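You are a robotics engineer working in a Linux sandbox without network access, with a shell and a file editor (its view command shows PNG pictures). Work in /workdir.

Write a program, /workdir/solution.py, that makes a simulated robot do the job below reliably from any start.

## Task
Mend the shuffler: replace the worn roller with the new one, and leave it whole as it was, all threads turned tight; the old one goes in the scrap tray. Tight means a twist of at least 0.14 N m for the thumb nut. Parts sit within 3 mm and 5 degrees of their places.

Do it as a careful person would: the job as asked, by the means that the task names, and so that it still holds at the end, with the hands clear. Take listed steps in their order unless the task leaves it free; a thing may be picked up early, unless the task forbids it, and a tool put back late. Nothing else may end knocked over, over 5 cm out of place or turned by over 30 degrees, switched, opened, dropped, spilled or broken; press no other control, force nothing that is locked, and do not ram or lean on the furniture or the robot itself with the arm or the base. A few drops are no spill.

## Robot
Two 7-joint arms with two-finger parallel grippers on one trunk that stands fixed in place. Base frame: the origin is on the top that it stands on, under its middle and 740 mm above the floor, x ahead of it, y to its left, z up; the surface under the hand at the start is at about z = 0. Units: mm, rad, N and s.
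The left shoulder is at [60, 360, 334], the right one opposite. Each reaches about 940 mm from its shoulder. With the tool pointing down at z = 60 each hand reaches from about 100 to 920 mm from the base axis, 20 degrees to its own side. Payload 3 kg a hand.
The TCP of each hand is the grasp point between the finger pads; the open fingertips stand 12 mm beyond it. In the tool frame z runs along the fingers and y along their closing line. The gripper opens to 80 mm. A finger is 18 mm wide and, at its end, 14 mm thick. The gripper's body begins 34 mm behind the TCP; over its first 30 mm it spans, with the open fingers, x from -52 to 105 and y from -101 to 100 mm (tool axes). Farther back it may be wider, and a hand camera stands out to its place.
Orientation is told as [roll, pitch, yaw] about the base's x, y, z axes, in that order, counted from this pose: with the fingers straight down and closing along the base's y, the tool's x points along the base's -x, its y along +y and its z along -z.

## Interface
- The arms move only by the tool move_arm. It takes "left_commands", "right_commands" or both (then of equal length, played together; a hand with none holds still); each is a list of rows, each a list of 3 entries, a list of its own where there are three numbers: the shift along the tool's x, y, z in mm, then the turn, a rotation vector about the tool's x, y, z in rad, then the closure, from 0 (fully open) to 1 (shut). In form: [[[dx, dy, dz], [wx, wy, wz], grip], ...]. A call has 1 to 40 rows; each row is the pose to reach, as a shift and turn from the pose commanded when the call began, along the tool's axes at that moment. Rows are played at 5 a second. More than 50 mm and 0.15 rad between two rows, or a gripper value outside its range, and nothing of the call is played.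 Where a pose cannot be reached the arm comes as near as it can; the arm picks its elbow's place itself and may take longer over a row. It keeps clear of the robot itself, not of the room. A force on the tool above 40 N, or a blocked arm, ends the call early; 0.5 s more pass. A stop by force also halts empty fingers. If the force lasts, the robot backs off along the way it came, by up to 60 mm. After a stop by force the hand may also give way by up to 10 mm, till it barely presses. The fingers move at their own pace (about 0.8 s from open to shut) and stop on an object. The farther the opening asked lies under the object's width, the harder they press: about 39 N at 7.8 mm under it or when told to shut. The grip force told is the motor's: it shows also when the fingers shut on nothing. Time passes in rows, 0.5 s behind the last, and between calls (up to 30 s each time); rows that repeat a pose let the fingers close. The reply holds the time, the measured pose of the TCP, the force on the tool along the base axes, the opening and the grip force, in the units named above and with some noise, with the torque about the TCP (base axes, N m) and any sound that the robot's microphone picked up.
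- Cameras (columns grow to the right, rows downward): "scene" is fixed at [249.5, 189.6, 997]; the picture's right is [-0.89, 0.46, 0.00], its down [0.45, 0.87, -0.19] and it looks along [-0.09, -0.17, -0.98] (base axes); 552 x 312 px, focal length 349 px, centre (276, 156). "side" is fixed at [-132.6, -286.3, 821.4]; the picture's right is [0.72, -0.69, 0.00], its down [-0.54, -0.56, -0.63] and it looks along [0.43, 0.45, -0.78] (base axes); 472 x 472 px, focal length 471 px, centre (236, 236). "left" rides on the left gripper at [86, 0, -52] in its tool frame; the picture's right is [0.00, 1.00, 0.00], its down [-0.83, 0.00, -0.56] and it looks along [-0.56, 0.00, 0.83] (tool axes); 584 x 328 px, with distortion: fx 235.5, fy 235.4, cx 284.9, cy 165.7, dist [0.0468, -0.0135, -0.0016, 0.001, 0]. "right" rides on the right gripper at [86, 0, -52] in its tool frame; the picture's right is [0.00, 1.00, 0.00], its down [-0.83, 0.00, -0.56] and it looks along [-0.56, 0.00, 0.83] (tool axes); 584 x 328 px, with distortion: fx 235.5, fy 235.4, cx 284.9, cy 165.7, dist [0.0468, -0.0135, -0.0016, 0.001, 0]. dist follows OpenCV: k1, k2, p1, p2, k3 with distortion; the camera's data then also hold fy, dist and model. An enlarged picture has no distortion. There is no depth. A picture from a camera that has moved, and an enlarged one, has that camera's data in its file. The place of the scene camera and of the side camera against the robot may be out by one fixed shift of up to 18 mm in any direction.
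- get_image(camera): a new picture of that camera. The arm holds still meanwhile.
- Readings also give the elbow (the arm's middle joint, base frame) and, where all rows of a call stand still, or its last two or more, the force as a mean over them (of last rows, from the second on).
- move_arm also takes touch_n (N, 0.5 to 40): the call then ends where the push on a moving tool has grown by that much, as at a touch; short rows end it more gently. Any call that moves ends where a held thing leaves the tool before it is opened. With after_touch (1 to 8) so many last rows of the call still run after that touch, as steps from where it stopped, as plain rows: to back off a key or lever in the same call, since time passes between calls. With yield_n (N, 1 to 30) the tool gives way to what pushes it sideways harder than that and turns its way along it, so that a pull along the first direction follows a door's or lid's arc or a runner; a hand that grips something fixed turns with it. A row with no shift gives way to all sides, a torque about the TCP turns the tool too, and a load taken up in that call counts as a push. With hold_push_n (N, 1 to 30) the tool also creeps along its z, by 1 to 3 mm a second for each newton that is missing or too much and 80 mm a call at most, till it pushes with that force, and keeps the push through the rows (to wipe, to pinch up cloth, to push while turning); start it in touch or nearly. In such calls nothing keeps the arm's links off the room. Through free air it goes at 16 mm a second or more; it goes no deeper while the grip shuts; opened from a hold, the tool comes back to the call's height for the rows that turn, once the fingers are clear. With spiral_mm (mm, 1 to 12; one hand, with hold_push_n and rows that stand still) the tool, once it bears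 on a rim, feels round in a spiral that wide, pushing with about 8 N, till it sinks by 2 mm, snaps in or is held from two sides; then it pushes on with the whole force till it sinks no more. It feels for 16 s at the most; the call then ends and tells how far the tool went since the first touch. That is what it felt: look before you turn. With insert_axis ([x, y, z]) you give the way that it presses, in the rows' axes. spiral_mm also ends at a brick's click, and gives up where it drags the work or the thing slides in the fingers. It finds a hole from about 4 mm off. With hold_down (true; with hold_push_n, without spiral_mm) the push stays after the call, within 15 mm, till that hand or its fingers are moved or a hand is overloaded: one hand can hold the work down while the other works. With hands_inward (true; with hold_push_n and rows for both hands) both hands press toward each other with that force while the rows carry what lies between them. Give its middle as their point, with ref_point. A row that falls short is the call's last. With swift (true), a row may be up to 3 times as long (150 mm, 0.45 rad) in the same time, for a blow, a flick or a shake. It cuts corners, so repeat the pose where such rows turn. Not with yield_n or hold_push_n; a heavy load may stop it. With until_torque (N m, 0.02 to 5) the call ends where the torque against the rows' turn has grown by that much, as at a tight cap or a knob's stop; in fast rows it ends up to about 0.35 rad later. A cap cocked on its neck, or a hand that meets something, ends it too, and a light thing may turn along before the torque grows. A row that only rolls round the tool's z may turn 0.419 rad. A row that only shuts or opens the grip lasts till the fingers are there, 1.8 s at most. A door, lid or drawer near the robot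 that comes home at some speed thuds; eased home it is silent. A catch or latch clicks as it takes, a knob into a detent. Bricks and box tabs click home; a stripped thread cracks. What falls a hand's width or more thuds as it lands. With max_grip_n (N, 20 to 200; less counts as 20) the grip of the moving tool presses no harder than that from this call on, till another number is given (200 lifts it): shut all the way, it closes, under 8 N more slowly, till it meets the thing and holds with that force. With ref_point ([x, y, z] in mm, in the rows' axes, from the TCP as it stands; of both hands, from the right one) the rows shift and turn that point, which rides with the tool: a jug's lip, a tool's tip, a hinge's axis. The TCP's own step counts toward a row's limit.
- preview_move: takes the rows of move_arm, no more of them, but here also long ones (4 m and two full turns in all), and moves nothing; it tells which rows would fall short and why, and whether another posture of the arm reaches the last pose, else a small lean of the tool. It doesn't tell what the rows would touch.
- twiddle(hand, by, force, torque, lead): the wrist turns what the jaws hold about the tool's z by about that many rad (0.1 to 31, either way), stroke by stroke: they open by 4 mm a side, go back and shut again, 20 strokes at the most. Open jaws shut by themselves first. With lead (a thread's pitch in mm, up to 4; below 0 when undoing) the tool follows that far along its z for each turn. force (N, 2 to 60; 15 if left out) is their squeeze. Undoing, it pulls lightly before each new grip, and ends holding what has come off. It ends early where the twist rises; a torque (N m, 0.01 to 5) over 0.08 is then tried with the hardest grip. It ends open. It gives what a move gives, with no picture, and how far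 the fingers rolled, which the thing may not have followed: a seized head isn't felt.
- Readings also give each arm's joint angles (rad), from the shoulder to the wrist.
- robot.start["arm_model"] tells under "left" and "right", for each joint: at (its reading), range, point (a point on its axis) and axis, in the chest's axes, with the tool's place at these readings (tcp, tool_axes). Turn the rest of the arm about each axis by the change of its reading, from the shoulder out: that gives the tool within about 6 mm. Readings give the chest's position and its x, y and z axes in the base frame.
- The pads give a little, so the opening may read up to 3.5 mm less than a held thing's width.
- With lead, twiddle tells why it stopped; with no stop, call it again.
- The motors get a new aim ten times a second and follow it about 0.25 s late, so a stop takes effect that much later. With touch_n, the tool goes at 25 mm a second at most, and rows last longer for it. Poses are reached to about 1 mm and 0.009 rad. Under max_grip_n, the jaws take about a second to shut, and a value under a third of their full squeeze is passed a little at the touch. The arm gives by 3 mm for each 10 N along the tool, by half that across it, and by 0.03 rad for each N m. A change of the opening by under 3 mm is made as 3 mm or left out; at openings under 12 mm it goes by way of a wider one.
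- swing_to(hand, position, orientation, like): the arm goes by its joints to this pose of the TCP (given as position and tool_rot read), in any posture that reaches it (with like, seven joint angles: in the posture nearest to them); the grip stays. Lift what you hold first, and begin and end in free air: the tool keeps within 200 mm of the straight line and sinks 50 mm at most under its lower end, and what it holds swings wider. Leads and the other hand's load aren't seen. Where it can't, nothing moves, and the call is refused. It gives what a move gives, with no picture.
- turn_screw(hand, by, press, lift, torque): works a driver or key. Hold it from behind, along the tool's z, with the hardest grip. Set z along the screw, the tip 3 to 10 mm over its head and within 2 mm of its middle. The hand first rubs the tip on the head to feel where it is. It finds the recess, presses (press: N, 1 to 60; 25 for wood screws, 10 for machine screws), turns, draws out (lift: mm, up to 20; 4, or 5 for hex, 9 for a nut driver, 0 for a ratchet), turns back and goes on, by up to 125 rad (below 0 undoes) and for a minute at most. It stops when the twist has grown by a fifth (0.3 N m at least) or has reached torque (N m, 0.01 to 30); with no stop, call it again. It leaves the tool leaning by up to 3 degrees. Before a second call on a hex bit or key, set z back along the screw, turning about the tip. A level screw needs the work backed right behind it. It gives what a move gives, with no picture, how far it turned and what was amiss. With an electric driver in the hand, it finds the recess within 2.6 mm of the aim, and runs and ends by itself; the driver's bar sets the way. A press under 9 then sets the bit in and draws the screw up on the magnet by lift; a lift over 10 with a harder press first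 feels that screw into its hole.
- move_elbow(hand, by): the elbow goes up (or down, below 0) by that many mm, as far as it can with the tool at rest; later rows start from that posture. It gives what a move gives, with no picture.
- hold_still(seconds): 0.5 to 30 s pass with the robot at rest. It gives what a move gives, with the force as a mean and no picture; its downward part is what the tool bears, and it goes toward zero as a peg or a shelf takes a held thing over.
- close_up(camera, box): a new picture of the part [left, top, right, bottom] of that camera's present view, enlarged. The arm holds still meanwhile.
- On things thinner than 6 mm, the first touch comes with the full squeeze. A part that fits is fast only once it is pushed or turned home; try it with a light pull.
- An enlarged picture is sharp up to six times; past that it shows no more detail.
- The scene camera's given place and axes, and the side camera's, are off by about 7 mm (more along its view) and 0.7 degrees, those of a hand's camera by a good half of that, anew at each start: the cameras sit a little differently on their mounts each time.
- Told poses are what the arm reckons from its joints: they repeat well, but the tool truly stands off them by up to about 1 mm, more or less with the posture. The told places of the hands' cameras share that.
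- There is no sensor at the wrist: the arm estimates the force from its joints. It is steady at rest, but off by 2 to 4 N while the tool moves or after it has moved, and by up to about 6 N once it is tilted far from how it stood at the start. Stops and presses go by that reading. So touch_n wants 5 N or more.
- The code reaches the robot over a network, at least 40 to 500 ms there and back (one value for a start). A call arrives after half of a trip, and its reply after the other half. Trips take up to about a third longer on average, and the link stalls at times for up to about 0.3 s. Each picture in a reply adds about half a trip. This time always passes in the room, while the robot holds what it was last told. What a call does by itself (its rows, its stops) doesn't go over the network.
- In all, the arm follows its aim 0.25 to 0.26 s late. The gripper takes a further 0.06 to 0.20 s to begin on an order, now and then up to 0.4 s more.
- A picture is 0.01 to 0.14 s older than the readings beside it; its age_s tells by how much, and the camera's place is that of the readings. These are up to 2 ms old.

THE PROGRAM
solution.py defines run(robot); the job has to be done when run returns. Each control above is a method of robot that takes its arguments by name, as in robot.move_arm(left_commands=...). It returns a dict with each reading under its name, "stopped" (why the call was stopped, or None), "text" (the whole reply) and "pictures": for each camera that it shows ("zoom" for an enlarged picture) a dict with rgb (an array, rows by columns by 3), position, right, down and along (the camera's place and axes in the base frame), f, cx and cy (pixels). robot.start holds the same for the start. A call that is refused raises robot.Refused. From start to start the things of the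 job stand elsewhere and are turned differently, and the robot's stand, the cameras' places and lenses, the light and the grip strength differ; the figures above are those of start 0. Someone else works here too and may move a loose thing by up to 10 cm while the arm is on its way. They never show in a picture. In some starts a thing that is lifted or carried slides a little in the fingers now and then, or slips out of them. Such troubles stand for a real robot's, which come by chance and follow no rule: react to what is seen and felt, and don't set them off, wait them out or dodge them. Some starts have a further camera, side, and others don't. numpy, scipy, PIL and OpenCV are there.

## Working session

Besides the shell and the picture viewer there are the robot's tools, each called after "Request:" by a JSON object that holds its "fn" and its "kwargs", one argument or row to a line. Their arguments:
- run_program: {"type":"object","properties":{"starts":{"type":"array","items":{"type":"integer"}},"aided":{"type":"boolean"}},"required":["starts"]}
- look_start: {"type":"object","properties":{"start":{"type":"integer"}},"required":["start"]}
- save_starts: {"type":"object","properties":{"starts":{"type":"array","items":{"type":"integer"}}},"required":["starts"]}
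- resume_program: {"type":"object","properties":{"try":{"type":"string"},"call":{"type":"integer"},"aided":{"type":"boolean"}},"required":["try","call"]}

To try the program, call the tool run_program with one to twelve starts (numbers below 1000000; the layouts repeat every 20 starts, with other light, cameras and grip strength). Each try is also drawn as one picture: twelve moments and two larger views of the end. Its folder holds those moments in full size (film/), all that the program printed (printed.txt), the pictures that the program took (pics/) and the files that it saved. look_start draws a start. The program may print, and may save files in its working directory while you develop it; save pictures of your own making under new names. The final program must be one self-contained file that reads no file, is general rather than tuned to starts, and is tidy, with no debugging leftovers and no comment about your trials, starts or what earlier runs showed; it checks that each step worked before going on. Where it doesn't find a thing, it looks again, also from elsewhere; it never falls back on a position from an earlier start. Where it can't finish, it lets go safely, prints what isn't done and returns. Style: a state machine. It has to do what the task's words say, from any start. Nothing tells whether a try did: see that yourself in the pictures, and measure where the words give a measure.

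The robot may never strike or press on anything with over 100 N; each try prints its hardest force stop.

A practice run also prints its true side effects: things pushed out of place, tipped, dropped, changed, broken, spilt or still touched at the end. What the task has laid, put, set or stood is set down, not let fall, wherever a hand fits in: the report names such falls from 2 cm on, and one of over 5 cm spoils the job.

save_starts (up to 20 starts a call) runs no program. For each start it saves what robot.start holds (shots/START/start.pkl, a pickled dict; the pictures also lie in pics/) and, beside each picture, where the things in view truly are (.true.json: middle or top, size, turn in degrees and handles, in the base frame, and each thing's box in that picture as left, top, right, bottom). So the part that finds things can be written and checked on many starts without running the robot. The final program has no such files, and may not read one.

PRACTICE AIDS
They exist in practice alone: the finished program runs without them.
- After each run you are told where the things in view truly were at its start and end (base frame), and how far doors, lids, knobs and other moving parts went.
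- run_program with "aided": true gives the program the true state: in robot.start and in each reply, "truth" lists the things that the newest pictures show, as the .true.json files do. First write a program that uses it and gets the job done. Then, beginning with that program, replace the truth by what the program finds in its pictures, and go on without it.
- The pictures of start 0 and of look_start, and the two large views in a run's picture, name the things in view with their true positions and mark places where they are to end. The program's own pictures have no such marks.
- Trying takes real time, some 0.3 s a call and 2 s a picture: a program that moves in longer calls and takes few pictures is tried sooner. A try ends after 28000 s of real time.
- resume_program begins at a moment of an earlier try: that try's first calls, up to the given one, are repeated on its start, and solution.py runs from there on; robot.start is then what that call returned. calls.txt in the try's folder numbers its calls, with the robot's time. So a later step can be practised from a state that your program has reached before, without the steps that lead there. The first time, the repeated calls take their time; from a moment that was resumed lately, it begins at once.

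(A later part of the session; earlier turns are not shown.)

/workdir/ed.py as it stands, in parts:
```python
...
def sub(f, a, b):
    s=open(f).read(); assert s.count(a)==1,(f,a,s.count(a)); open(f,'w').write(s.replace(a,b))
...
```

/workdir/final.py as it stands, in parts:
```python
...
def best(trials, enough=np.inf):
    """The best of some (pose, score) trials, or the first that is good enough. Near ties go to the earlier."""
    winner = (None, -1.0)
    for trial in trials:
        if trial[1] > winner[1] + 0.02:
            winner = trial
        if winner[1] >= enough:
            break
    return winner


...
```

```bash
cd /workdir && cat src/f_job.py; cat dev.py
```

```text
# ---------------------------------------------------------------- the job

def from_above(x, y, z, yaw, pitch=0.0, back=0.0):
    """The tool at a point of a part, drawn back along its own axis."""
    return tool_at(np.array([x, y, z, 0, pitch, yaw])) @ pose(-back * Z)


def both_ways(angles):
    return [sign * angle for angle in angles for sign in ((1, -1) if angle else (1,))]


def easiest_first(rated):
    return [grip for _, grip in sorted(rated, key=lambda entry: entry[0])]


def roller_grips():
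    """Holds on a roller, each with its awkwardness. Where room is short the hand leans and pitches, keeps to
    one end, takes the axle by its ends, or comes askew, which turns the roller a little as the fingers shut."""
    for pitch, lean, skew, along, yaw in itertools.product(
            (0, 0.2, -0.2, -0.35, 0.45, 0.6, 0.72), both_ways((0, 0.12, 0.22, 0.31)), both_ways((0, 0.18, 0.33)),
            both_ways((0, 8)), QUARTERS):
        tool = from_above(0, along, 0, yaw, pitch, 5 if max(abs(pitch), abs(lean)) < 0.3 else 7)
        opening = 42 if skew else 34 if abs(lean) > 0.3 else 38
        yield (np.abs([pitch, lean, skew, along]) @ (2, 1, 5, 0.03),
               Grip(tool, opening, 21, pose(turn=skew * Z) @ pose(turn=lean * Y)))
    for lean, yaw in itertools.product(both_ways((0, 0.1, 0.2, 0.3, 0.55)), (0, np.pi)):
        yield 1.1 + abs(lean), Grip(from_above(0, 0, 0, yaw, 0, 5), OPENING, 2 * AXLE_HALF, pose(turn=lean * Y))


def fallen_nut_grips(place):
    """Holds on a nut however it lies, each with its awkwardness. The best let it be set down most nearly upright.
    Where room is short the fingers take it by its ends or its shank, or come askew and square it as they shut."""
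    for yaw, pitch, lean in itertools.product(
            np.arctan2(place[1, 2], place[0, 2]) + np.arange(24) * np.pi / 12,
            (-0.45, -0.38, -0.3, -0.15, 0, 0.2, 0.4, 0.6, 0.7, 0.77, 0.85), both_ways((0, 0.2, 0.4))):
        tool = tool_at(np.array([0, 0, 0, lean, pitch, yaw])) @ pose(-2 * Z)
        closing = place[:3, :3].T @ tool[:3, 1]
        by_ends = abs(closing[2]) > 0.7
        middle = pose((NUT_HEIGHT / 2 if by_ends else NUT_HEAD) * Z)
        skew = np.arctan2(closing[2], length(closing[:2])) - by_ends * np.sign(closing[2]) * np.pi / 2
        turn = middle @ pose(turn=skew * unit(np.cross(closing, Z))) @ inverse(middle)
        squared = inverse(place @ turn)
        tilt = 3 + abs(pitch) if by_ends else abs(wrap(level_pitch(inverse(squared @ tool)) - 0.2))
        cost = tilt + 2 * abs(skew) + 20 * max(abs(skew) - 0.3, 0) + abs(lean)
        for rise in range(0, 24 if place[2, 2] < -0.9 else 12, 2):
            hold = squared @ shifted(tool, (place @ middle)[:3, 3] + rise * Z)
            for opening in (42,) if by_ends or abs(skew) > 0.3 else (38, 30) if abs(skew) < 0.15 else (38,):
                yield cost + 0.02 * rise + (rise > 10) + (opening < 38), Grip(hold, opening, 19, turn, play=7)


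QUARTERS = (np.pi / 2, -np.pi / 2)
ROLLER_GRIPS = easiest_first(roller_grips())
FEEDER_GRIPS = [Grip(from_above(WALL_X, 0, WALL_TOP - 10, yaw, pitch, 2), 36, 12)
                for pitch in (0, 0.25, -0.25, 0.5, 0.7) for yaw in QUARTERS]
NUT_GRIPS = [Grip(from_above(0, 0, NUT_HEIGHT, yaw), 38, 21) for yaw in TWELFTHS]

FEEDER_SEAT = pose(SEAT_Z * Z)
NUT_SEATS = [pose((0, side * STUD_Y, SEAT_Z + PLATE)) for side in SIDES]
SLOTS = [pose((side * SLOT_X, 0, SLOT_Z)) for side in SIDES]
IN_SEAT = np.array([3, 3, 5, 0.03, 0.03, 0.03])
THREAD_LENGTH, LEAD_IN, PITCH = 6.5, 5.0, 1.0
TIGHT = 0.22
PARKING = [(420, 560, 0.5), (250, 720, 1.1), (60, 770, 1.57), (-140, 710, 2.1)]
ATTEMPTS = 16


class State(enum.Enum):
    """The steps, each with what it has to get done. RECOVER breaks in after any trouble with the parts."""
    PARK = "moving the left arm out of the way"
    SURVEY = "finding the things"
    CALIBRATE = "measuring the shuffler"
    UNSCREW = "taking off the thumb nuts"
    OPEN = "taking off the card feeder"
    SCRAP = "putting the worn roller in the scrap tray"
    FIT_ROLLER = "fitting the new roller"
    CLOSE = "putting the card feeder back"
    SCREW = "screwing the thumb nuts tight"
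    INSPECT = "checking the work"
    RECOVER = "seeing how things stand"
    DONE = "nothing"


class Job(Handler):

    def __init__(self, robot):
        super().__init__(robot)
        studs = [solid for side in SIDES for solid in placed(STUD, pose((0, side * STUD_Y, STUD_TOP)))]
        self.shuffler = Thing("shuffler", SHUFFLER + studs, "green")
        self.feeder = Thing("card feeder", FEEDER, "red", carrier=self.shuffler, local=FEEDER_SEAT)
        self.nuts = [Thing("thumb nut", NUT, "brass", axis=Z, carrier=self.shuffler, local=seat, mounted=SEATED_NUT)
                     for seat in NUT_SEATS]
        self.worn = Thing("worn roller", WORN_ROLLER, "drab", (TRAY_FLOOR + ROLLER_RADIUS, ROLLER_RADIUS), Y,
                          self.shuffler, SLOTS[1], ANY_ROLLER)
        self.sound = Thing("sound roller", ANY_ROLLER, "orange", carrier=self.shuffler, local=SLOTS[0])
        self.new = Thing("new roller", ROLLER, "orange", (REST_Z, ROLLER_RADIUS), Y)
        self.rest = Thing("roller rest", REST, carrier=self.new, local=pose(-REST_Z * Z))
        self.tray = Thing("scrap tray", TRAY, "blue")
        self.leaflet = Thing("leaflet", LEAFLET, "cream")
        self.portable = [self.feeder, *self.nuts, self.worn, self.new]
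        self.things = [self.shuffler, *self.portable, self.sound, self.rest, self.tray, self.leaflet]
        self.overview, self.tight = [], []

    def run(self):
        state, troubled, failures = State.PARK, False, collections.Counter()
        while state is not State.DONE:
            step = State.RECOVER if troubled else state
            try:
                state, troubled = getattr(self, step.name.lower())() or state, False
            except (Retry, self.robot.Refused) as trouble:
                print(f"While {step.value}: {trouble}.")
                troubled = state not in (State.PARK, State.SURVEY, State.CALIBRATE)
                self.botched.append(self.aimed)
                failures[step] += 1
                if failures[step] >= ATTEMPTS:
                    return self.give_up(state)
        self.leave()
        print("The shuffler is mended.")

    def give_up(self, state):
        """Say what is left, and set down what is held: on a free spot, or else on whatever is under it."""
        steps = list(State)
        print("Not done:", "; ".join(step.value for step in steps[steps.index(state):-2]) + ".")
        with contextlib.suppress(Retry, self.robot.Refused):
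            if self.held:
                self.lay_aside()
        with contextlib.suppress(Retry, self.robot.Refused):
            if self.held:
                self.feel(raised(self.arm.stance, -self.arm.stance[2]))
                self.held.lie(self.held.place)
                self.release()
        self.leave()

    def leave(self):
        """Take the hand up and away from the things."""
        with contextlib.suppress(Retry, self.robot.Refused):
            self.visit(([stance], None) for stance in LOOKOUTS)

    # ------------------------------------------------------------ the states; each gives the next, or None to stay

    def park(self):
        left = Arm(self.robot, "left")
        above = left.stance
        above[2] = 400
        stopped = left.move([above] + [np.array([x, y, 400, 0, 0, yaw]) for x, y, yaw in PARKING])
        if stopped:
            raise Retry(stopped)
        x, y, _, *turn = self.arm.stance
        self.go([np.r_[x, y, 400, turn], np.r_[min(x, FAR_X - 150), y, 400, turn]])
        return State.SURVEY

    def survey(self):
        self.visit(([stance], None) for stance in LOOKOUTS)
        self.gains = self.gains * white_balance(self.snap())
        self.overview = [self.snap(), *self.lookouts(LOOKOUTS[1:2])]
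        self.place_leaflet()
        pictures = [*self.overview, *self.lookouts(LOOKOUTS[2:3])]
        for thing in (self.shuffler, self.tray, self.new):
            if not self.spot(thing, pictures):
                self.find(thing)
        return State.CALIBRATE

    def calibrate(self):
        """Measure the shuffler from all round, and with it how the camera sits on the hand."""
        shuffler, pictures, taken = self.shuffler, [], []
        for _ in range(4):
            pictures.append(self.view(shuffler, taken))
            found, share, _ = self.fit_thing(shuffler, pictures[-1:], shuffler.place, FLAT * (1, 1, 10, 1, 1, 1),
                                             (14, 9, 6, 4, 2, 1))
            if share < 0.45:
                self.find(shuffler)
                raise Retry("the shuffler is not where it was")
            shuffler.put(upright(*found[:2, 3], 0, yaw_of(found)))
        found, share, mount = self.fit_thing(shuffler, pictures, shuffler.place, FLAT, (12, 8, 5, 3, 2, 1, 1), self.mount)
        if share < 0.55:
            raise Retry("the views of the shuffler do not agree")
        self.mount = mount
        shuffler.put(found)
        self.place_leaflet()
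        return State.UNSCREW

    def unscrew(self):
        nut = self.held or min(self.nuts, key=lambda nut: (self.stands_aside(nut), nut.carrier is self.shuffler))
        if self.stands_aside(nut):
            return State.OPEN
        if nut.carrier is self.shuffler:
            self.turn_off(nut)
        elif not self.held:
            self.take(nut, self.nut_grips(nut))
        self.set_up(nut)

    def open(self):
        if self.stands_aside(self.feeder):
            return State.SCRAP
        if not self.held:
            self.take(self.feeder, self.feeder_grips())
        self.lay_aside()

    def scrap(self):
        if self.new.seat is None:
            self.tell_rollers()
        pictures = self.measure(self.tray)
        if self.scrapped():
            return State.FIT_ROLLER
        if not self.held:
            self.take(self.worn, ROLLER_GRIPS)
        spots = [(0, 0), (18, 0), (-18, 0), (0, 7), (0, -7)]
        self.lay(self.layings(spots, TRAY_FLOOR, self.tray.place), self.tray, pictures)

    def fit_roller(self):
        if self.new.carrier is self.shuffler:
            self.check_seated(self.new)
            return State.CLOSE
        pictures = self.measure(self.shuffler)
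        if not self.held:
            self.take(self.new, ROLLER_GRIPS)
        seats = [self.new.seat, self.new.seat @ pose(turn=np.pi * Z)]
        self.seat(self.shuffler, pictures, self.least_turned(seats), 9.5)
        self.in_seat(self.new)
        self.release()

    def close(self):
        if self.feeder.carrier is self.shuffler:
            self.check_seated(self.feeder)
            return State.SCREW
        pictures = self.measure(self.shuffler)
        if not self.held:
            self.take(self.feeder, self.feeder_grips())
        self.seat(self.shuffler, pictures, [FEEDER_SEAT], STUD_TOP - SEAT_Z)
        self.in_seat(self.feeder)
        self.release()

    def screw(self):
        loose = [nut for nut in self.nuts if nut not in self.tight]
        if not loose:
            return State.INSPECT
        nut = self.held or max(loose, key=lambda nut: nut.carrier is self.shuffler)
        if nut.carrier is self.shuffler:
            self.reach_round(nut, self.nut_grips(nut))
        else:
            self.start_on_stud(nut)
        tight = self.tighten(nut)
        height = self.sighted(nut)[2, 3] - nut.seat[2, 3]
        self.in_seat(nut, height)
        if not tight:
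            raise Retry("a thumb nut is not tight yet")
        if height > 1.5:
            self.turn_off(nut)
            raise Retry("a thumb nut jammed before it was home")
        self.in_seat(nut)
        self.tight.append(nut)

    def inspect(self):
        self.measure(self.tray)
        self.measure(self.worn, 1)
        return State.DONE if self.scrapped() else State.SCRAP

    def recover(self):
        """Get the hand clear, see where the shuffler stands now, and seek what was lost."""
        self.arm.move([raised(self.arm.stance, np.clip(130 - self.arm.stance[2], 0, 30))])
        self.check_load()
        if not self.held:
            self.arm.open_to(40)
        with contextlib.suppress(NoWay):
            self.glance(self.shuffler)
        if self.lost:
            self.measure(self.shuffler)
            self.seek(self.lost)

    # ------------------------------------------------------------ parts of the steps

    def place_leaflet(self):
        """The leaflet has only to be kept clear of, so the overview of the table is enough for it."""
        for picture in self.overview:
            picture.camera = picture.told @ self.mount
        found, score = search(self.overview, LEAFLET, "cream", yaws=np.radians(np.arange(-150, -29, 15)))
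        if score > 0.3:
            self.leaflet.put(fit(self.overview, LEAFLET, found, 3 * FLAT, (), (30, 20, 12, 8))[0])

    def seek(self, thing):
        """Find a lost part, and see whether it has fallen into its seat or back onto its rest."""
        seat = self.shuffler.place @ thing.seat
        if length((seat - thing.place)[:2, 3]) < 10:
            thing.put(upright(*seat[:3, 3] + THREAD_LENGTH * Z * (thing in self.nuts), yaw_of(seat)))
        self.locate(thing)
        found = inverse(self.shuffler.place @ thing.seat) @ thing.place
        aside, height = length(found[:2, 3]), found[2, 3]
        if thing in self.nuts:
            if aside < 3 and -3 < height < THREAD_LENGTH + LEAD_IN and found[2, 2] > 0.9:
                self.in_seat(thing, height)
        elif aside < 3 and abs(height) < 2.5 and np.abs(np.diag(found)).min() > 0.995:
            self.in_seat(thing)
        elif thing is self.new and thing.level == REST_Z:
            self.rest.carrier, self.rest.local = thing, pose(-REST_Z * Z)

    def stands_aside(self, thing):
        return thing.carrier is None and thing.level is not None

    def scrapped(self):
        """Whether the worn roller lies within the tray."""
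        x, y, z = (inverse(self.tray.place) @ self.worn.place)[:3, 3]
        return self.worn.carrier is None and abs(x) < 54 and abs(y) < 39 and z < TRAY_FLOOR + ROLLER_RADIUS + 4

    def handiest(self, thing, grips):
        """The grips in the order of how little the wrist has to turn for them."""
        yaw = self.arm.bearing(thing.place[:3, 3]) + np.mean(YAW_RANGE)
        return sorted(grips, key=lambda grip: abs(wrap(yaw_of(grip.on(thing.place) @ TOOL_DOWN) - yaw)))

    def least_turned(self, seats):
        """The seats in the order of how little the held thing has to be turned for them."""
        return sorted(seats, key=lambda seat: -np.trace((inverse(self.held.place) @ self.shuffler.place @ seat)[:3, :3]))

    def nut_grips(self, nut):
        return self.handiest(nut, NUT_GRIPS) + ([] if nut.carrier else easiest_first(fallen_nut_grips(nut.place)))

    def feeder_grips(self):
        """Those grips come first with which the hand fits at the feeder's seat too."""
        clear = self.clearance(self.obstacles([self.feeder]), 1, FEEDER_GRIPS[0].opening)
< truncated lines 320-337 >
...handy, flat)))
        if not self.stands_aside(nut):
            raise Retry("a thumb nut does not stand upright yet")

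    def in_seat(self, thing, height=0.0):
        """Note that the thing is in its seat; a nut may be so far up its thread."""
        thing.carrier, thing.local = self.shuffler, shifted(thing.seat, np.clip(height, 0, THREAD_LENGTH) * Z)

    def square_round(self, nut, centre):
        """Set the open fingers upright round the nut, at the height of its head."""
        self.arm.open_to(NUT_GRIPS[0].opening - 4)
        self.go([np.r_[centre, nut.place[2, 3] + NUT_HEIGHT, 0, 0, self.arm.stance[5]]], step=5.0)

    def twiddle(self, nut, way, **options):
        """Turn the nut down (way 1) or up (way -1) for one call. Tells why that stopped, or None."""
        stopped = self.arm.call("twiddle", hand="right", by=31 * way, lead=PITCH * way, **options)
        turns = self.arm.reply.get("fingers rolled", 0) / (2 * np.pi)
        self.in_seat(nut, (nut.local - nut.seat)[2, 3] - PITCH * turns)
        if not stopped:
            self.square_round(nut, self.arm.stance[:2])
        return stopped

    def turn_off(self, nut):
        """Turn a nut off its stud, and hold it."""
        grip = self.reach_round(nut, self.nut_grips(nut))
        for _ in range(12):
            if self.twiddle(nut, -1, force=35) and self.arm.read("gripper_force") > 5:
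                self.arm.open_to(0)
                nut.carrier, nut.local, self.held_width = self.arm, inverse(grip.tool), max(self.arm.width, grip.width - 1)
                if self.lift():
                    return self.glance(self.shuffler)
                self.in_seat(nut, THREAD_LENGTH - PITCH)
                self.square_round(nut, self.arm.stance[:2])
        self.withdraw()
        raise Retry("a thumb nut does not come off")

    def start_on_stud(self, nut):
        """Put a nut on the tip of a free stud, and leave the fingers square round it."""
        pictures = self.measure(self.shuffler)
        if not self.held:
            self.take(nut, self.nut_grips(nut))
        if nut.local[2, 2] > -np.cos(0.35):
            self.set_up(nut)
            raise Retry("a thumb nut had to be set upright")
        tip = shifted(nut.seat, THREAD_LENGTH * Z)
        self.seat(self.shuffler, pictures, self.least_turned([tip @ pose(turn=turn * Z) for turn in TWELFTHS]), LEAD_IN)
        self.in_seat(nut, THREAD_LENGTH)
        square = np.r_[apply(nut.place, NUT_HEIGHT * Z), 0, 0, self.arm.stance[5]]
        if length((self.arm.stance - square) * (1, 1, 0.6, 60, 60, 0)) > 2:
            self.square_round(nut, square[:2])

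    def tighten(self, nut):
        """Turn the nut between the fingers down, and let go of it. Tells whether its twist rose far enough."""
        for _ in range(12):
            stopped = self.twiddle(nut, 1, force=20, torque=TIGHT)
            if stopped:
                break
        self.arm.open_to(NUT_GRIPS[0].opening)
        self.withdraw()
        return "torque asked for" in (stopped or "")

    def tell_rollers(self):
        """Of the two rollers in the shuffler, the sound one is orange."""
        picture, tints = self.measure(self.shuffler, 1)[0], []
        for roller in (self.worn, self.sound):
            crest = apply(roller.place, [(0, y, ROLLER_RADIUS / 2) for y in range(-12, 13, 2)])
            tints.append(sample(picture.tint("orange"), picture.project(crest)[0][None]).mean())
        if abs(tints[0] - tints[1]) < 0.3:
            raise Retry("the rollers look alike")
        if tints[0] > tints[1]:
            self.worn.local, self.sound.local = self.sound.local, self.worn.local
        self.sound.mounted = ROLLER
        self.new.seat = self.worn.seat = self.worn.local

    def sighted(self, thing):
        """The pose, in the shuffler's frame, in which a part is seen that was just left on it."""
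        pictures = self.measure(self.shuffler)
        found, share = best((self.fit_thing(thing, pictures, thing.place, IN_SEAT, reaches)[:2] for reaches in WIDENING),
                            enough=0.8)
        if share < 0.4:
            self.lose(thing)
            raise Retry(f"the {thing.name} is not seen in its place")
        return inverse(self.shuffler.place) @ found

    def check_seated(self, thing):
        found = self.sighted(thing)
        if length(apply(found, thing.cloud) - apply(thing.local, thing.cloud)).max() > 3:
            thing.lie(self.shuffler.place @ found)
            raise Retry(f"the {thing.name} does not sit in its place")


def run(robot):
    Job(robot).run()


# ================================================================ development only
import time as _time, pickle as _pickle, sys as _sys, traceback as _tb
np.set_printoptions(precision=2, suppress=True, linewidth=220)
_log = open('log.txt', 'w', buffering=1)
_state = dict(n=0, t=0, truth={})
def log(*a): print('%7.1f' % _state['t'], *a, file=_log)
def _show(T): return np.r_[T[:3, 3], np.degrees(Rotation.from_matrix(T[:3, :3]).as_euler('xyz'))].round(1)
class _Robot:
    def __init__(s, r): s._r = r; s.start = r.start; s.Refused = r.Refused; s.count = 0
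    def __getattr__(s, name):
        f = getattr(s._r, name)
        def g(**kw):
            s.count += 1
            if name == 'move_arm' and _state.get('drop') is not None and 'right_commands' in kw:
                rows = kw['right_commands']; k = _state['drop']
                if k < len(rows):
                    _state['drop'] = None
                    rows = [[a, b, c if i < k else max(0, 1 - (_state['w'] + 9) / 80)] for i, (a, b, c) in enumerate(rows[:k + 3])]
                    f(right_commands=rows + rows[-1:]); o = f(right_commands=[[[0, 0, 0], [0, 0, 0], 1]] * 2)
                    o['stopped'] = 'the held thing left the tool'; _state['t'] = o['t']
                    log('!! INJECTED DROP at', o['right_position'], 'row', k); return o
                _state['drop'] -= len(rows)
            o = f(**kw); _state['t'] = o.get('t', _state['t'])
            short = {k: (len(v) if k.endswith('commands') else v) for k, v in kw.items()}
            if name == 'preview_move':
                if 'fall short' in o['text']: log('   preview', o['text'][:170].replace('\n', ' '))
                return o
            if name == 'close_up':
                _state['raw'] = o['pictures']['zoom']
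                if o.get('truth'):
                    now = ['%s %s %d/%s' % (t['name'], [int(v) for v in t.get('centre', t.get('top'))], t['yaw'], t.get('tilt')) for t in o['truth']]
                    fresh = [t for t in now if t not in _state['truth']]
                    for t in fresh: _state['truth'][t] = 1
                    if fresh: log('      truth', '; '.join(fresh))
                return o
            if name == 'twiddle' and not _state.get('tw'): _state['tw'] = log('keys', [k for k in o if not k.startswith(('left', 'right'))]) or 1
            extra = ' | '.join(l for l in o['text'].split('chest axes')[-1].split('\n')[1:] if not l.startswith(('head pan', 'stops so far')))
            if name != 'hold_still' or extra:
                log('   #%d' % s.count, name, short, '->', o['right_position'], o['right_tool_rot'], 'F', o['right_ft_force'], 'w', o['right_grip_width'], o['right_gripper_force'], 'q56', [round(v, 1) for v in o['right_joint angles'][4:6]], ('>> ' + extra[:400]) if extra else '', ('STOP ' + o['stopped'][:60]) if o['stopped'] else '')
            return o
        return g
def _overlay(pic, solids, T, others):
    sc = 1.5
    im = cv2.resize((np.clip(pic.rgb, 0, 1) ** .8 * 255).astype('u1')[..., ::-1], None, fx=sc, fy=sc, interpolation=cv2.INTER_CUBIC).copy()
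    P, N, w = edge_marks(pic, solids, T, others, 1.0, 1.5)
    if len(P):
        m = (apply(inverse(pic.camera) @ T, P) * N).sum(1)
        for a, ww, mm in zip(pic.project(apply(T, P))[0], w, m):
            c = (255, 0, 255) if ww < .3 else (0, 255, 0) if abs(mm) < .3 else (0, 255, 255) if abs(mm) < .7 else (255, 128, 0)
            cv2.circle(im, tuple(int(x) for x in np.round(((a + .5) * sc - .5) * 8)), 8, c, -1, cv2.LINE_AA, 3)
    return im
_fit = fit
def fit(pictures, solids, guess, spread, others, reaches, mount=None):
    t0 = _time.process_time()
    T, share, m = _fit(pictures, solids, guess, spread, others, reaches, mount)
    _state['n'] += 1; n = _state['n']
    fr = _sys._getframe(1); who = None
    while fr and (fr.f_code.co_name in ('fit_thing', 'refit', '<genexpr>', 'best')): fr = fr.f_back
    who = fr.f_locals.get('thing'); who = who.name if who else '?'
    if fr.f_code.co_name == 'trial':
        _state.setdefault('tr', []).append('%.2f' % share); _state['hp'] = pictures[0]; _state['hs'] = (solids, guess, others)
        return T, share, m
    if fr.f_code.co_name == 'tumbled':
        _state.setdefault('tum', []).append('%.2f' % share); _state['pics'] = pictures
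        return T, share, m
    log(' fit%03d' % n, who, fr.f_code.co_name, 'pics', len(pictures), 'share %.2f' % share, _show(T), 'd', (twist_of(inverse(guess) @ T) * [1, 1, 1, 57.3, 57.3, 57.3]).round(2), '' if m is None else 'mount %s' % (twist_of(m) * [1, 1, 1, 57.3, 57.3, 57.3]), '%.1fs' % (_time.process_time() - t0))
    if len(pictures) == 1 or mount is not None:
        cv2.imwrite('fit%03d.jpg' % n, _overlay(pictures[-1], solids, T, others), [cv2.IMWRITE_JPEG_QUALITY, 85])
        if share < 0.55 or spread is IN_HAND:
            p = pictures[-1]
            _pickle.dump(dict(raw=p.raw, gains=p.gains, camera=p.camera, guess=guess, T=T, spread=spread, reaches=reaches,
                              solids=[(type(s).__name__, vars(s)) for s in solids],
                              others=[([(type(s).__name__, vars(s)) for s in so], U) for so, U in others]), open('fit%03d.pkl' % n, 'wb'))
    return T, share, m
_init = Picture.__init__
def _pinit(self, raw, gains, *a):
    _init(self, raw, gains, *a); self.raw, self.gains = raw, gains
Picture.__init__ = _pinit
_search = search
def search(pictures, solids, key, *a, **k):
    t0 = _time.process_time()
    T, score = _search(pictures, solids, key, *a, **k)
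    log(' search', key, '%.2f' % score, None if T is None else _show(T), '%.1fs' % (_time.process_time() - t0))
    return T, score
def _wrap(name):
    f = getattr(Job, name)
    def g(self, *a, **k):
        log('==', name.upper(), *[x.name for x in a if isinstance(x, Thing)])
        try:
            r = f(self, *a, **k)
        except Exception as e:
            log('!!', name, repr(e)); raise
        if isinstance(r, Grip): log('   grip', _show(r.tool @ TOOL_DOWN), r.opening, twist_of(r.turn)[3:])
        return r
    setattr(Job, name, g)
for _n in [s.name.lower() for s in State if s is not State.DONE] + ['reach_round', 'lay', 'seat', 'find', 'locate']: _wrap(_n)
_feel = Handler.feel
def _feel2(self, goal, *a, **k):
    log('   feel from err', (self.arm.stance - goal).round(3)); r = _feel(self, goal, *a, **k); log('   feel end err', (self.arm.stance - goal).round(3)); return r
Handler.feel = _feel2
_locate = Job.locate
def _locate2(self, thing):
    _state['tum'] = []
    try: _locate(self, thing)
    finally:
        log('   located', thing.name, _show(thing.place), thing.level, 'centre', apply(thing.place, (thing.cloud.max(0) + thing.cloud.min(0)) / 2).round(1), 'tilt %d' % np.degrees(np.arccos(np.clip(thing.place[2, 2], -1, 1))), ' '.join(_state['tum']))
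        for p in _state.pop('pics', []):
            _state['n'] += 1
            cv2.imwrite('fit%03d.jpg' % _state['n'], _overlay(p, thing.solids, thing.place, self.parts([thing])), [cv2.IMWRITE_JPEG_QUALITY, 85])
        log('   overlays up to', _state['n'])
Job.locate = _locate2
_ch = Handler.check_hold
def _ch2(self):
    _state['tr'] = []; t = self.held; before = t.local
    _ch(self); _state['n'] += 1; n = _state['n']
    log(' hold%03d' % n, t.name, 'kept' if t.local is before else 'd %s' % (twist_of(t.local @ inverse(before)) * [1, 1, 1, 57.3, 57.3, 57.3]).round(1), 'centre', apply(t.place, (t.cloud.max(0) + t.cloud.min(0)) / 2).round(1), 'tilt %d' % np.degrees(np.arccos(np.clip(t.place[2, 2], -1, 1))), ' '.join(_state['tr'][:14]), len(_state['tr']))
    cv2.imwrite('fit%03d.jpg' % n, _overlay(_state['hp'], t.solids, t.place, self.parts()), [cv2.IMWRITE_JPEG_QUALITY, 85])
Handler.check_hold = _ch2
import os as _os, re as _re
_START = int((_re.findall(r'start(\d+)', _os.getcwd()) or [0])[0]); log('cwd', _os.getcwd())
_rng = np.random.default_rng(_START); _dropped = set()
_visit = Mover.visit
def _visit2(self, options):
    who = _sys._getframe(1).f_code.co_name
    if 100000 <= _START < 300000 and self.held and who == 'carry':
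        key = (id(self.held), _sys._getframe(2).f_code.co_name)
        if key not in _dropped:
            _dropped.add(key)
            if _rng.random() < (0.6 if _START < 200000 else 1):
                go = self.go
                def go2(path, **k):
                    if _rng.random() < 0.35: path = [raised(p, _rng.uniform(20, 60)) for p in path[:-1]] + path[-1:]
                    n = len(between([self.arm.stance] + list(path), 45, .14))
                    _state['drop'], _state['w'] = int(_rng.integers(0, max(1, n - 1))), self.held_width
                    return go(path, **k)
                self.go = go2
                try: return _visit(self, options)
                finally: del self.go; _state['drop'] = None
    return _visit(self, options)
Mover.visit = _visit2
_lift = Handler.lift
def _lift2(self, *a):
    if 300000 <= _START < 400000:
        fr = _sys._getframe(1)
        while fr.f_code.co_name.upper() not in State.__members__: fr = fr.f_back
        key = (id(self.held), fr.f_code.co_name)
        if key not in _dropped:
            _dropped.add(key)
            if _rng.random() < 0.8: _state['drop'], _state['w'] = int(_rng.integers(2, 6)), self.held_width
    try: return _lift(self, *a)
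    finally: _state['drop'] = None
Handler.lift = _lift2
if 200000 <= _START < 300000:
    def _unscrew(self):
        nut = self.nuts[_START // 20 % 2]
        log('== DROP TEST round', _state.get('round', 0))
        if self.stands_aside(nut):
            print('stands after round', _state.get('round', 0))
            _state['round'] = _state.get('round', 0) + 1
            if _state['round'] > 3: return State.DONE
            _dropped.discard((id(nut), 'seat'))
            pictures = self.measure(self.shuffler); self.take(nut, self.nut_grips(nut))
            tip = shifted(NUT_SEATS[_START // 20 % 2], THREAD_LENGTH * Z)
            self.seat(self.shuffler, pictures, [tip @ pose(turn=turn * Z) for turn in TWELFTHS], LEAD_IN)
        if nut.carrier is self.shuffler: self.turn_off(nut)
        elif not self.held: self.take(nut, self.nut_grips(nut))
        self.set_up(nut)
    Job.unscrew = _unscrew
def run(robot):
    try:
        Job(_Robot(robot)).run()
    except Exception:
        log(_tb.format_exc()); print(_tb.format_exc()[-600:])
```

```bash
cd /workdir && sed -n 275,305p src/f_job.py; cat ed.py ev.sh lg.sh ctx.sh; cat t19.py
```

```text
        for picture in self.overview:
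            picture.camera = picture.told @ self.mount
        found, score = search(self.overview, LEAFLET, "cream", yaws=np.radians(np.arange(-150, -29, 15)))
        if score > 0.3:
            self.leaflet.put(fit(self.overview, LEAFLET, found, 3 * FLAT, (), (30, 20, 12, 8))[0])

    def seek(self, thing):
        """Find a lost part, and see whether it has fallen into its seat or back onto its rest."""
        seat = self.shuffler.place @ thing.seat
        if length((seat - thing.place)[:2, 3]) < 10:
            thing.put(upright(*seat[:3, 3] + THREAD_LENGTH * Z * (thing in self.nuts), yaw_of(seat)))
        self.locate(thing)
        found = inverse(self.shuffler.place @ thing.seat) @ thing.place
        aside, height = length(found[:2, 3]), found[2, 3]
        if thing in self.nuts:
            if aside < 3 and -3 < height < THREAD_LENGTH + LEAD_IN and found[2, 2] > 0.9:
                self.in_seat(thing, height)
        elif aside < 3 and abs(height) < 2.5 and np.abs(np.diag(found)).min() > 0.995:
            self.in_seat(thing)
        elif thing is self.new and thing.level == REST_Z:
            self.rest.carrier, self.rest.local = thing, pose(-REST_Z * Z)

    def stands_aside(self, thing):
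        return thing.carrier is None and thing.level is not None

    def scrapped(self):
        """Whether the worn roller lies within the tray."""
        x, y, z = (inverse(self.tray.place) @ self.worn.place)[:3, 3]
        return self.worn.carrier is None and abs(x) < 54 and abs(y) < 39 and z < TRAY_FLOOR + ROLLER_RADIUS + 4

    def handiest(self, thing, grips):
A,B,C,D,E,F=['/workdir/src/'+x for x in ('a_model.py','b_vision.py','c_arm.py','d_world.py','e_hands.py','f_job.py')]
def sub(f, a, b):
    s=open(f).read(); assert s.count(a)==1,(f,a,s.count(a)); open(f,'w').write(s.replace(a,b))
def rep(f, start, end, new):
    s=open(f).read(); a=s.index(start); b=s.index(end,a) if end else len(s); open(f,'w').write(s[:a]+new+s[b:])
#!/bin/bash
# events only: ev.sh RUN t0 t1 [width]
/workdir/lg.sh $1 ${2:-0} ${3:-99999} 400 | grep -E "grip \[|!!|truth|located|== (DROP|LAY|REACH|SEAT)|STOP|passed its limit|feel end|thumb nut confirm|roller confirm" | grep -v "!! \(unscrew\|screw\|scrap\|fit_roller\|open\|close\)" | sed -e 's/card shuffler[^;]*; //; s/feed roller[^;]*; //; s/\(tilt [0-9]*\) .*/\1/; s/ pics 1//' | cut -c1-${4:-170}
#!/bin/bash
# usage: lg.sh run from to  (times)
awk -v a=${2:-0} -v b=${3:-99999} '$1+0>=a && $1+0<=b' /workdir/runs/$1/log.txt | sed -e "s/{'right_commands': //; s/move_arm/mv/; s/'//g; s/stopped in row \([0-9]*\) (right hand): the force on the tool changed by as much as was asked; the commanded pose now lies on the rows line, as far along as the tool got/TOUCH/; s/STOP stopped in row.*//; s/right hand would fall short: //; s/no clear posture reaches.*//; s/  */ /g" | awk '/preview/{n++; if(n<=2)print; next} {if(n>2)print "   ("n" previews)"; n=0; print}' | cut -c1-${4:-210}
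#!/bin/bash
# usage: ctx.sh run pattern before after [nth]
/workdir/lg.sh $1 0 99999 ${6:-190} | grep -v "feel from" | grep -m ${5:-1} -B$3 -A$4 -E "$2" | tail -$(($3+$4+1))
exec(open('t13.py').read().split("SET=")[0])
def runjob(run,t):
    """job as of time t: shuffler pose & mount from the log"""
    s=int(run.split('start')[1]); j=job(s%20); j.gains=gains(run)
    for l in open(f'runs/{run}/log.txt'):
        w=l.split()
        try:
            if float(w[0])>t: break
        except: continue
        m=re.search(r'mount \[(.*?)\]',l)
        if m: v=np.array(m.group(1).split(),float); j.mount=pose(v[:3],v[3:]/57.3)
        m=re.search(r'shuffler \w+ pics \d share (\S+) \[(.*?)\]',l)
        if m and float(m.group(1))>.7: v=np.array(m.group(2).split(),float); j.shuffler.put(upright(v[0],v[1],v[2],np.radians(v[5])))
        m=re.search(r'search cream (\S+) \[(.*?)\]',l)
        if m: v=np.array(m.group(2).split(),float); j.leaflet.put(upright(v[0],v[1],v[2],np.radians(v[5])))
    return j
def pics(j,run,ts):
    out=[]
    for t in ts:
        p=Picture(pic(run,t),j.gains,j.mount); tool=p.told@inverse(j.told_camera); p.screens=[(fingers(40),tool)]; out.append(p)
    return out
def overlay(pic, solids, T, others):
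    sc = 1.5
    im = cv2.resize((np.clip(pic.rgb, 0, 1) ** .8 * 255).astype('u1')[..., ::-1], None, fx=sc, fy=sc, interpolation=cv2.INTER_CUBIC).copy()
    P, N, w = edge_marks(pic, solids, T, others, 1.0, 1.0)
    if len(P):
        m = (apply(inverse(pic.camera) @ T, P) * N).sum(1)
        for a, ww, mm in zip(pic.project(apply(T, P))[0], w, m):
            c = (255, 0, 255) if ww < .3 else (0, 255, 0) if abs(mm) < .3 else (0, 255, 255) if abs(mm) < .7 else (255, 128, 0)
            cv2.circle(im, tuple(int(x) for x in np.round(((a + .5) * sc - .5) * 8)), 8, c, -1, cv2.LINE_AA, 3)
    c=((pic.project(T[:3,3])[0]+.5)*sc).astype(int); im=cv2.copyMakeBorder(im,150,150,150,150,0); c=np.clip(c,0,[im.shape[1]-300,im.shape[0]-300])
    return im[c[1]:c[1]+300,c[0]:c[0]+300]
if __name__=='__main__':
    run='020_start38'; j=runjob(run,416); P=pics(j,run,(397.9,403.5,415.8)); n=j.nuts[0]
    print([x.place[:3,3] for x in j.nuts])
    n.shape(NUT); n.put(upright(265.8,103.5,17))
    for rough in (upright(270.4,97.8,0),upright(273,104,16.5)):
        r=list(j.tumbled(n,P,[rough])); print(np.array([s for _,s in r]))
        T,s=best(r); print(apply(T,12*Z),T[:3,2],s)
    cv2.imwrite('v/a.png',np.hstack([overlay(p,n.solids,T,j.parts([n])) for p in P]))
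```

```bash
cd /workdir && python3 - <<'E'
from ed import *
sub(B,"winner = (None, -1.0)","winner = (None, -np.inf)")
E
./ev.sh 024_start100002 0 99999 | tail -50; cat ims.py; ls shots | head -30; cat shots/2/pics/000_scene.true.json | head -60
```

```text
 1022.1 !! reach_round Retry(the fingers met something at the worn roller)
 1036.1 == REACH_ROUND worn roller
 1040.5 fit198 worn roller confirm share 0.73 [370. -10.7 26.3 -0.4 0. -47.2] d [ 0.07 0.04 -0.25 0.07 0. 0.28] 0.0s
 1045.9 fit199 worn roller confirm share 0.83 [370.3 -10.8 26.4 -0.7 0. -47.4] d [ 0.28 0.22 -0.16 -0.29 -0. 0.09] 0.0s
 1054.0 feel end err [-0.24 0.02 1.02 0. -0. -0. ]
 1055.9 feel end err [ 0.68 0.12 4.52 -0. -0. 0.01]
 1057.1 !! reach_round Retry(the fingers met something at the worn roller)
 1071.0 == REACH_ROUND worn roller
 1075.1 fit207 worn roller confirm share 0.76 [369.7 -10.9 26.2 -0.4 0. -47.2] d [-0.05 -0.25 -0.32 0.08 0. 0.3 ] 0.1s
 1080.5 fit208 worn roller confirm share 0.83 [370.1 -10.8 26.4 -0.7 0. -47.4] d [ 0.22 0.08 -0.12 -0.27 -0. 0.05] 0.0s
 1087.6 fit209 worn roller confirm share 0.54 [369.9 -11.2 26.9 -0.3 -0. -47.9] d [ 0.34 -0.32 0.41 0.12 0. -0.47] 0.0s
 1089.2 feel end err [-0.26 0.09 -0.42 0. 0. -0. ]
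 1090.8 feel end err [-0.45 -0.5 4.38 -0. 0. 0. ]
 1092.1 !! reach_round Retry(the fingers met something at the worn roller)
 1105.0 == REACH_ROUND worn roller
 1109.0 fit217 worn roller confirm share 0.82 [370.1 -10.9 26.4 -0.5 -0. -47.6] d [ 0.29 0.01 -0.09 -0.08 0. -0.15] 0.1s
 1119.5 fit218 worn roller confirm share 0.69 [369.9 -11. 26.5 -0.2 0. -47.4] d [ 0.18 -0.21 0.01 0.23 0. 0.03] 0.0s
 1131.5 fit219 worn roller confirm share 0.61 [369.9 -11.3 26.9 -0.3 -0. -47.8] d [ 0.39 -0.42 0.42 0.11 -0. -0.35] 0.0s
 1133.3 feel end err [-0.26 -0.21 -0.12 0. 0.01 -0.01]
 1134.8 #535 mv 4, touch_n: 7.0} -> [370.1, -10.2, 36.4] [0.0, 0.002, 0.747] F [-1.3, 0.6, 1.3] w 38.9 0.0 q56 [-0.3, 0.3] >> stopped in row 4 (right hand): the force on 
 1134.8 feel end err [ 0.15 0.5 4.88 0. -0.01 0.01]
 1135.9 !! reach_round Retry(the fingers met something at the worn roller)
 1148.5 == REACH_ROUND worn roller
 1152.7 fit225 worn roller confirm share 0.86 [370.2 -10.9 26.6 -0.5 -0. -47.5] d [ 0.33 0.12 0.05 -0.02 -0. -0.04] 0.1s
 1163.2 fit226 worn roller confirm share 0.68 [369.9 -10.7 26.6 -0.2 0. -47.3] d [ 0.03 -0. 0.1 0.24 -0. 0.17] 0.0s
 1174.8 fit227 worn roller confirm share 0.54 [369.8 -11.3 26.8 -0.4 -0. -47.8] d [ 0.35 -0.47 0.27 0.01 0. -0.35] 0.0s
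 1176.6 feel end err [ 0.44 1.09 -0.53 -0. 0. 0. ]
 1178.2 feel end err [-0.05 0.2 4.58 0. -0. 0. ]
 1179.5 !! reach_round Retry(the fingers met something at the worn roller)
 1191.9 == REACH_ROUND worn roller
 1196.0 fit232 worn roller confirm share 0.86 [370. -11.2 26.4 -0.5 -0. -47.6] d [ 0.41 -0.23 -0.08 -0.09 0. -0.09] 0.0s
 1206.5 fit233 worn roller confirm share 0.73 [369.9 -10.8 26.1 -0.2 -0. -47.5] d [ 0.01 -0.1 -0.46 0.25 0. -0.03] 0.0s
 1219.7 fit234 worn roller confirm share 0.58 [369.8 -11.2 26.9 -0.4 -0. -47.8] d [ 0.21 -0.42 0.35 0.05 -0. -0.36] 0.0s
 1221.5 feel end err [ 0.04 0.29 0.38 -0.01 -0. -0. ]
 1223.3 feel end err [-0.05 -0.1 4.28 0. -0. -0. ]
 1224.6 !! reach_round Retry(the fingers met something at the worn roller)
 1237.2 == REACH_ROUND worn roller
 1241.4 fit240 worn roller confirm share 0.85 [370.2 -11. 26.5 -0.5 -0. -47.6] d [ 0.39 0.04 -0.04 -0.1 -0. -0.1 ] 0.0s
 1251.9 fit241 worn roller confirm share 0.76 [370. -10.8 26.4 -0.2 0. -47.4] d [ 0.1 0.04 -0.1 0.19 -0. 0.05] 0.0s
 1264.9 fit242 worn roller confirm share 0.52 [369.9 -11.2 26.8 -0.3 -0. -47.7] d [ 0.33 -0.34 0.31 0.09 -0. -0.22] 0.0s
 1266.7 feel end err [ 0.34 0.39 -0.23 -0. 0. -0. ]
 1268.4 feel end err [ 0.15 0.1 4.38 -0. 0. -0. ]
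 1269.7 !! reach_round Retry(the fingers met something at the worn roller)
 1282.6 == REACH_ROUND worn roller
 1286.7 fit250 worn roller confirm share 0.86 [370. -11. 26.6 -0.5 -0. -47.5] d [ 0.26 -0.11 0.03 -0.04 -0. -0.06] 0.0s
 1297.2 fit251 worn roller confirm share 0.77 [370.2 -10.7 26.4 -0.2 -0. -47.5] d [ 0.19 0.17 -0.13 0.23 0. -0.05] 0.0s
 1310.3 fit252 worn roller confirm share 0.55 [369.8 -11.1 26.8 -0.4 -0. -47.9] d [ 0.19 -0.4 0.24 0.02 0. -0.44] 0.0s
 1311.8 feel end err [-0.06 -0.41 0.57 -0. 0. -0. ]
 1313.7 feel end err [-0.25 0.7 4.38 -0. -0. -0. ]
 1315.0 !! reach_round Retry(the fingers met something at the worn roller)
import sys,cv2,numpy as np,glob
nc=int(sys.argv[1]); fs=[]; run=None
for a in sys.argv[2:]:
    if '_start' in a and '/' not in a: run=a
    elif a.isdigit(): fs.append((f'/workdir/runs/{run}/fit{int(a):03d}.jpg',run[-3:]+' '+a))
    else: fs.append((a,a[-18:]))
W=1500//nc; ims=[]
for f,l in fs:
    im=cv2.imread(f)
    if im is None: im=np.zeros((100,100,3),'u1')
    s=min(W/im.shape[1],W*.75/im.shape[0]); im=cv2.resize(im,None,fx=s,fy=s,interpolation=cv2.INTER_AREA); cv2.putText(im,l,(4,16),0,.55,(255,255,255),1,cv2.LINE_AA); ims.append(im)
H=max(i.shape[0] for i in ims); M=np.zeros((H*-(-len(ims)//nc),W*nc,3),'u1')
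for k,i in enumerate(ims): M[k//nc*H:k//nc*H+i.shape[0],k%nc*W:k%nc*W+i.shape[1]]=i
cv2.imwrite('/workdir/v/a.png',M)
0
1
10
11
12
13
14
15
16
17
18
19
2
3
4
5
6
7
8
9
{"time_s": 0.0, "things": [{"name": "card shuffler", "centre": [389.0, 54.0, 46.0], "size": [220.0, 136.0, 91.0], "yaw": -114.0, "tilt": 0, "foot_top_z": [0.0, 91.0], "box": [157, 140, 267, 228]}, {"name": "card feeder", "centre": [408.0, 96.0, 90.0], "size": [120.0, 136.0, 30.0], "yaw": -114.0, "tilt": 0, "foot_top_z": [75.0, 105.0], "box": [154, 153, 219, 213]}, {"name": "feed roller", "centre": [418.0, 119.0, 69.0], "size": [22.0, 68.0, 22.0], "yaw": -114.0, "tilt": 9, "foot_top_z": [56.0, 82.0], "box": [170, 175, 182, 195]}, {"name": "new roller", "centre": [391.0, 243.0, 19.0], "size": [22.0, 68.0, 22.0], "yaw": -103.0, "tilt": 11, "foot_top_z": [6.0, 32.0], "box": [132, 224, 148, 253]}, {"name": "thumb nut", "centre": [355.0, 121.0, 91.0], "size": [21.0, 21.0, 24.0], "yaw": -114.0, "tilt": 0, "foot_top_z": [79.0, 103.0], "box": [184, 198, 196, 210]}, {"name": "thumb nut", "centre": [461.0, 73.0, 91.0], "size": [21.0, 21.0, 24.0], "yaw": -114.0, "tilt": 0, "foot_top_z": [79.0, 103.0], "box": [175, 148, 187, 161]}, {"name": "worn roller", "centre": [398.0, 73.0, 69.0], "size": [22.0, 68.0, 22.0], "yaw": -114.0, "tilt": 9, "foot_top_z": [56.0, 82.0], "box": [193, 170, 206, 189]}, {"name": "scrap tray", "top": [305.0, -200.0, 4.0], "size": [120.0, 90.0], "yaw": -90.0}, {"name": "leaflet", "centre": [660.0, -31.0, 133.0], "size": [420.0, 193.0, 265.0], "yaw": -90.0, "tilt": 0, "foot_top_z": [0.0, 265.0], "box": [42, 0, 266, 167]}, {"name": "roller rest", "centre": [391.0, 244.0, 11.0], "size": [50.0, 80.0, 21.0], "yaw": -103.0, "tilt": 0, "foot_top_z": [0.0, 21.0], "box": [125, 219, 159, 262]}, {"name": "scrap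 tray", "centre": [305.0, -200.0, 13.0], "size": [130.0, 100.0, 25.0], "yaw": -90.0, "tilt": 0, "foot_top_z": [0.0, 25.0], "box": [288, 120, 354, 181]}]}
```

```bash
cd /workdir && python3 ims.py 2 024_start100002 207 209 219 200; ./lg.sh 024_start100002 1120 1137 260
```

```text
 1120.9 #528 mv 2} -> [340.5, -37.3, 132.6] [-0.005, 0.003, -2.397] F [-0.2, 1.9, -1.4] w 38.9 0.2 q56 [-0.1, 0.5] 
 1127.6 #530 mv 20} -> [364.6, -15.5, 131.8] [-0.003, 0.007, 1.288] F [-1.6, 1.4, -1.0] w 38.9 0.0 q56 [-0.1, 0.5] 
 1130.3 #531 mv 10} -> [370.5, -10.5, 67.0] [-0.005, 0.007, 0.747] F [0.0, 1.0, 2.0] w 38.9 0.1 q56 [-0.3, 0.4] 
 1131.5 fit219 worn roller confirm pics 1 share 0.61 [369.9 -11.3 26.9 -0.3 -0. -47.8] d [ 0.39 -0.42 0.42 0.11 -0. -0.35] 0.0s
 1131.5 feel from err [ 0.44 -0.01 15.57 -0.01 -0. 0. ]
 1133.3 #534 mv 4, touch_n: 7.0} -> [369.8, -10.8, 51.4] [0.002, 0.014, 0.737] F [-0.4, 1.4, 1.3] w 38.9 0.2 q56 [-0.3, 0.3] 
 1133.3 feel end err [-0.26 -0.21 -0.12 0. 0.01 -0.01]
 1133.3 feel from err [-0.15 -0.1 19.88 0. 0.01 -0.01]
 1134.8 #535 mv 4, touch_n: 7.0} -> [370.1, -10.2, 36.4] [0.0, 0.002, 0.747] F [-1.3, 0.6, 1.3] w 38.9 0.0 q56 [-0.3, 0.3] >> stopped in row 4 (right hand): the force on the tool passed its limit at 40 N (the readings are from after the stop); the commanded po
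 1134.8 feel end err [ 0.15 0.5 4.88 0. -0.01 0.01]
 1135.9 #536 mv 2} -> [370.1, -10.4, 80.7] [0.002, 0.002, 0.747] F [0.0, 2.3, -1.3] w 38.9 0.0 q56 [-0.2, 0.4] 
 1135.9 !! reach_round Retry(the fingers met something at the worn roller)
 1135.9 !! scrap Retry(the fingers met something at the worn roller)
 1135.9 == RECOVER
 1137.0 #537 mv 2} -> [369.9, -10.3, 110.9] [0.002, 0.002, 0.745] F [-0.4, 2.5, -1.3] w 38.9 0.1 q56 [-0.2, 0.5] 
```

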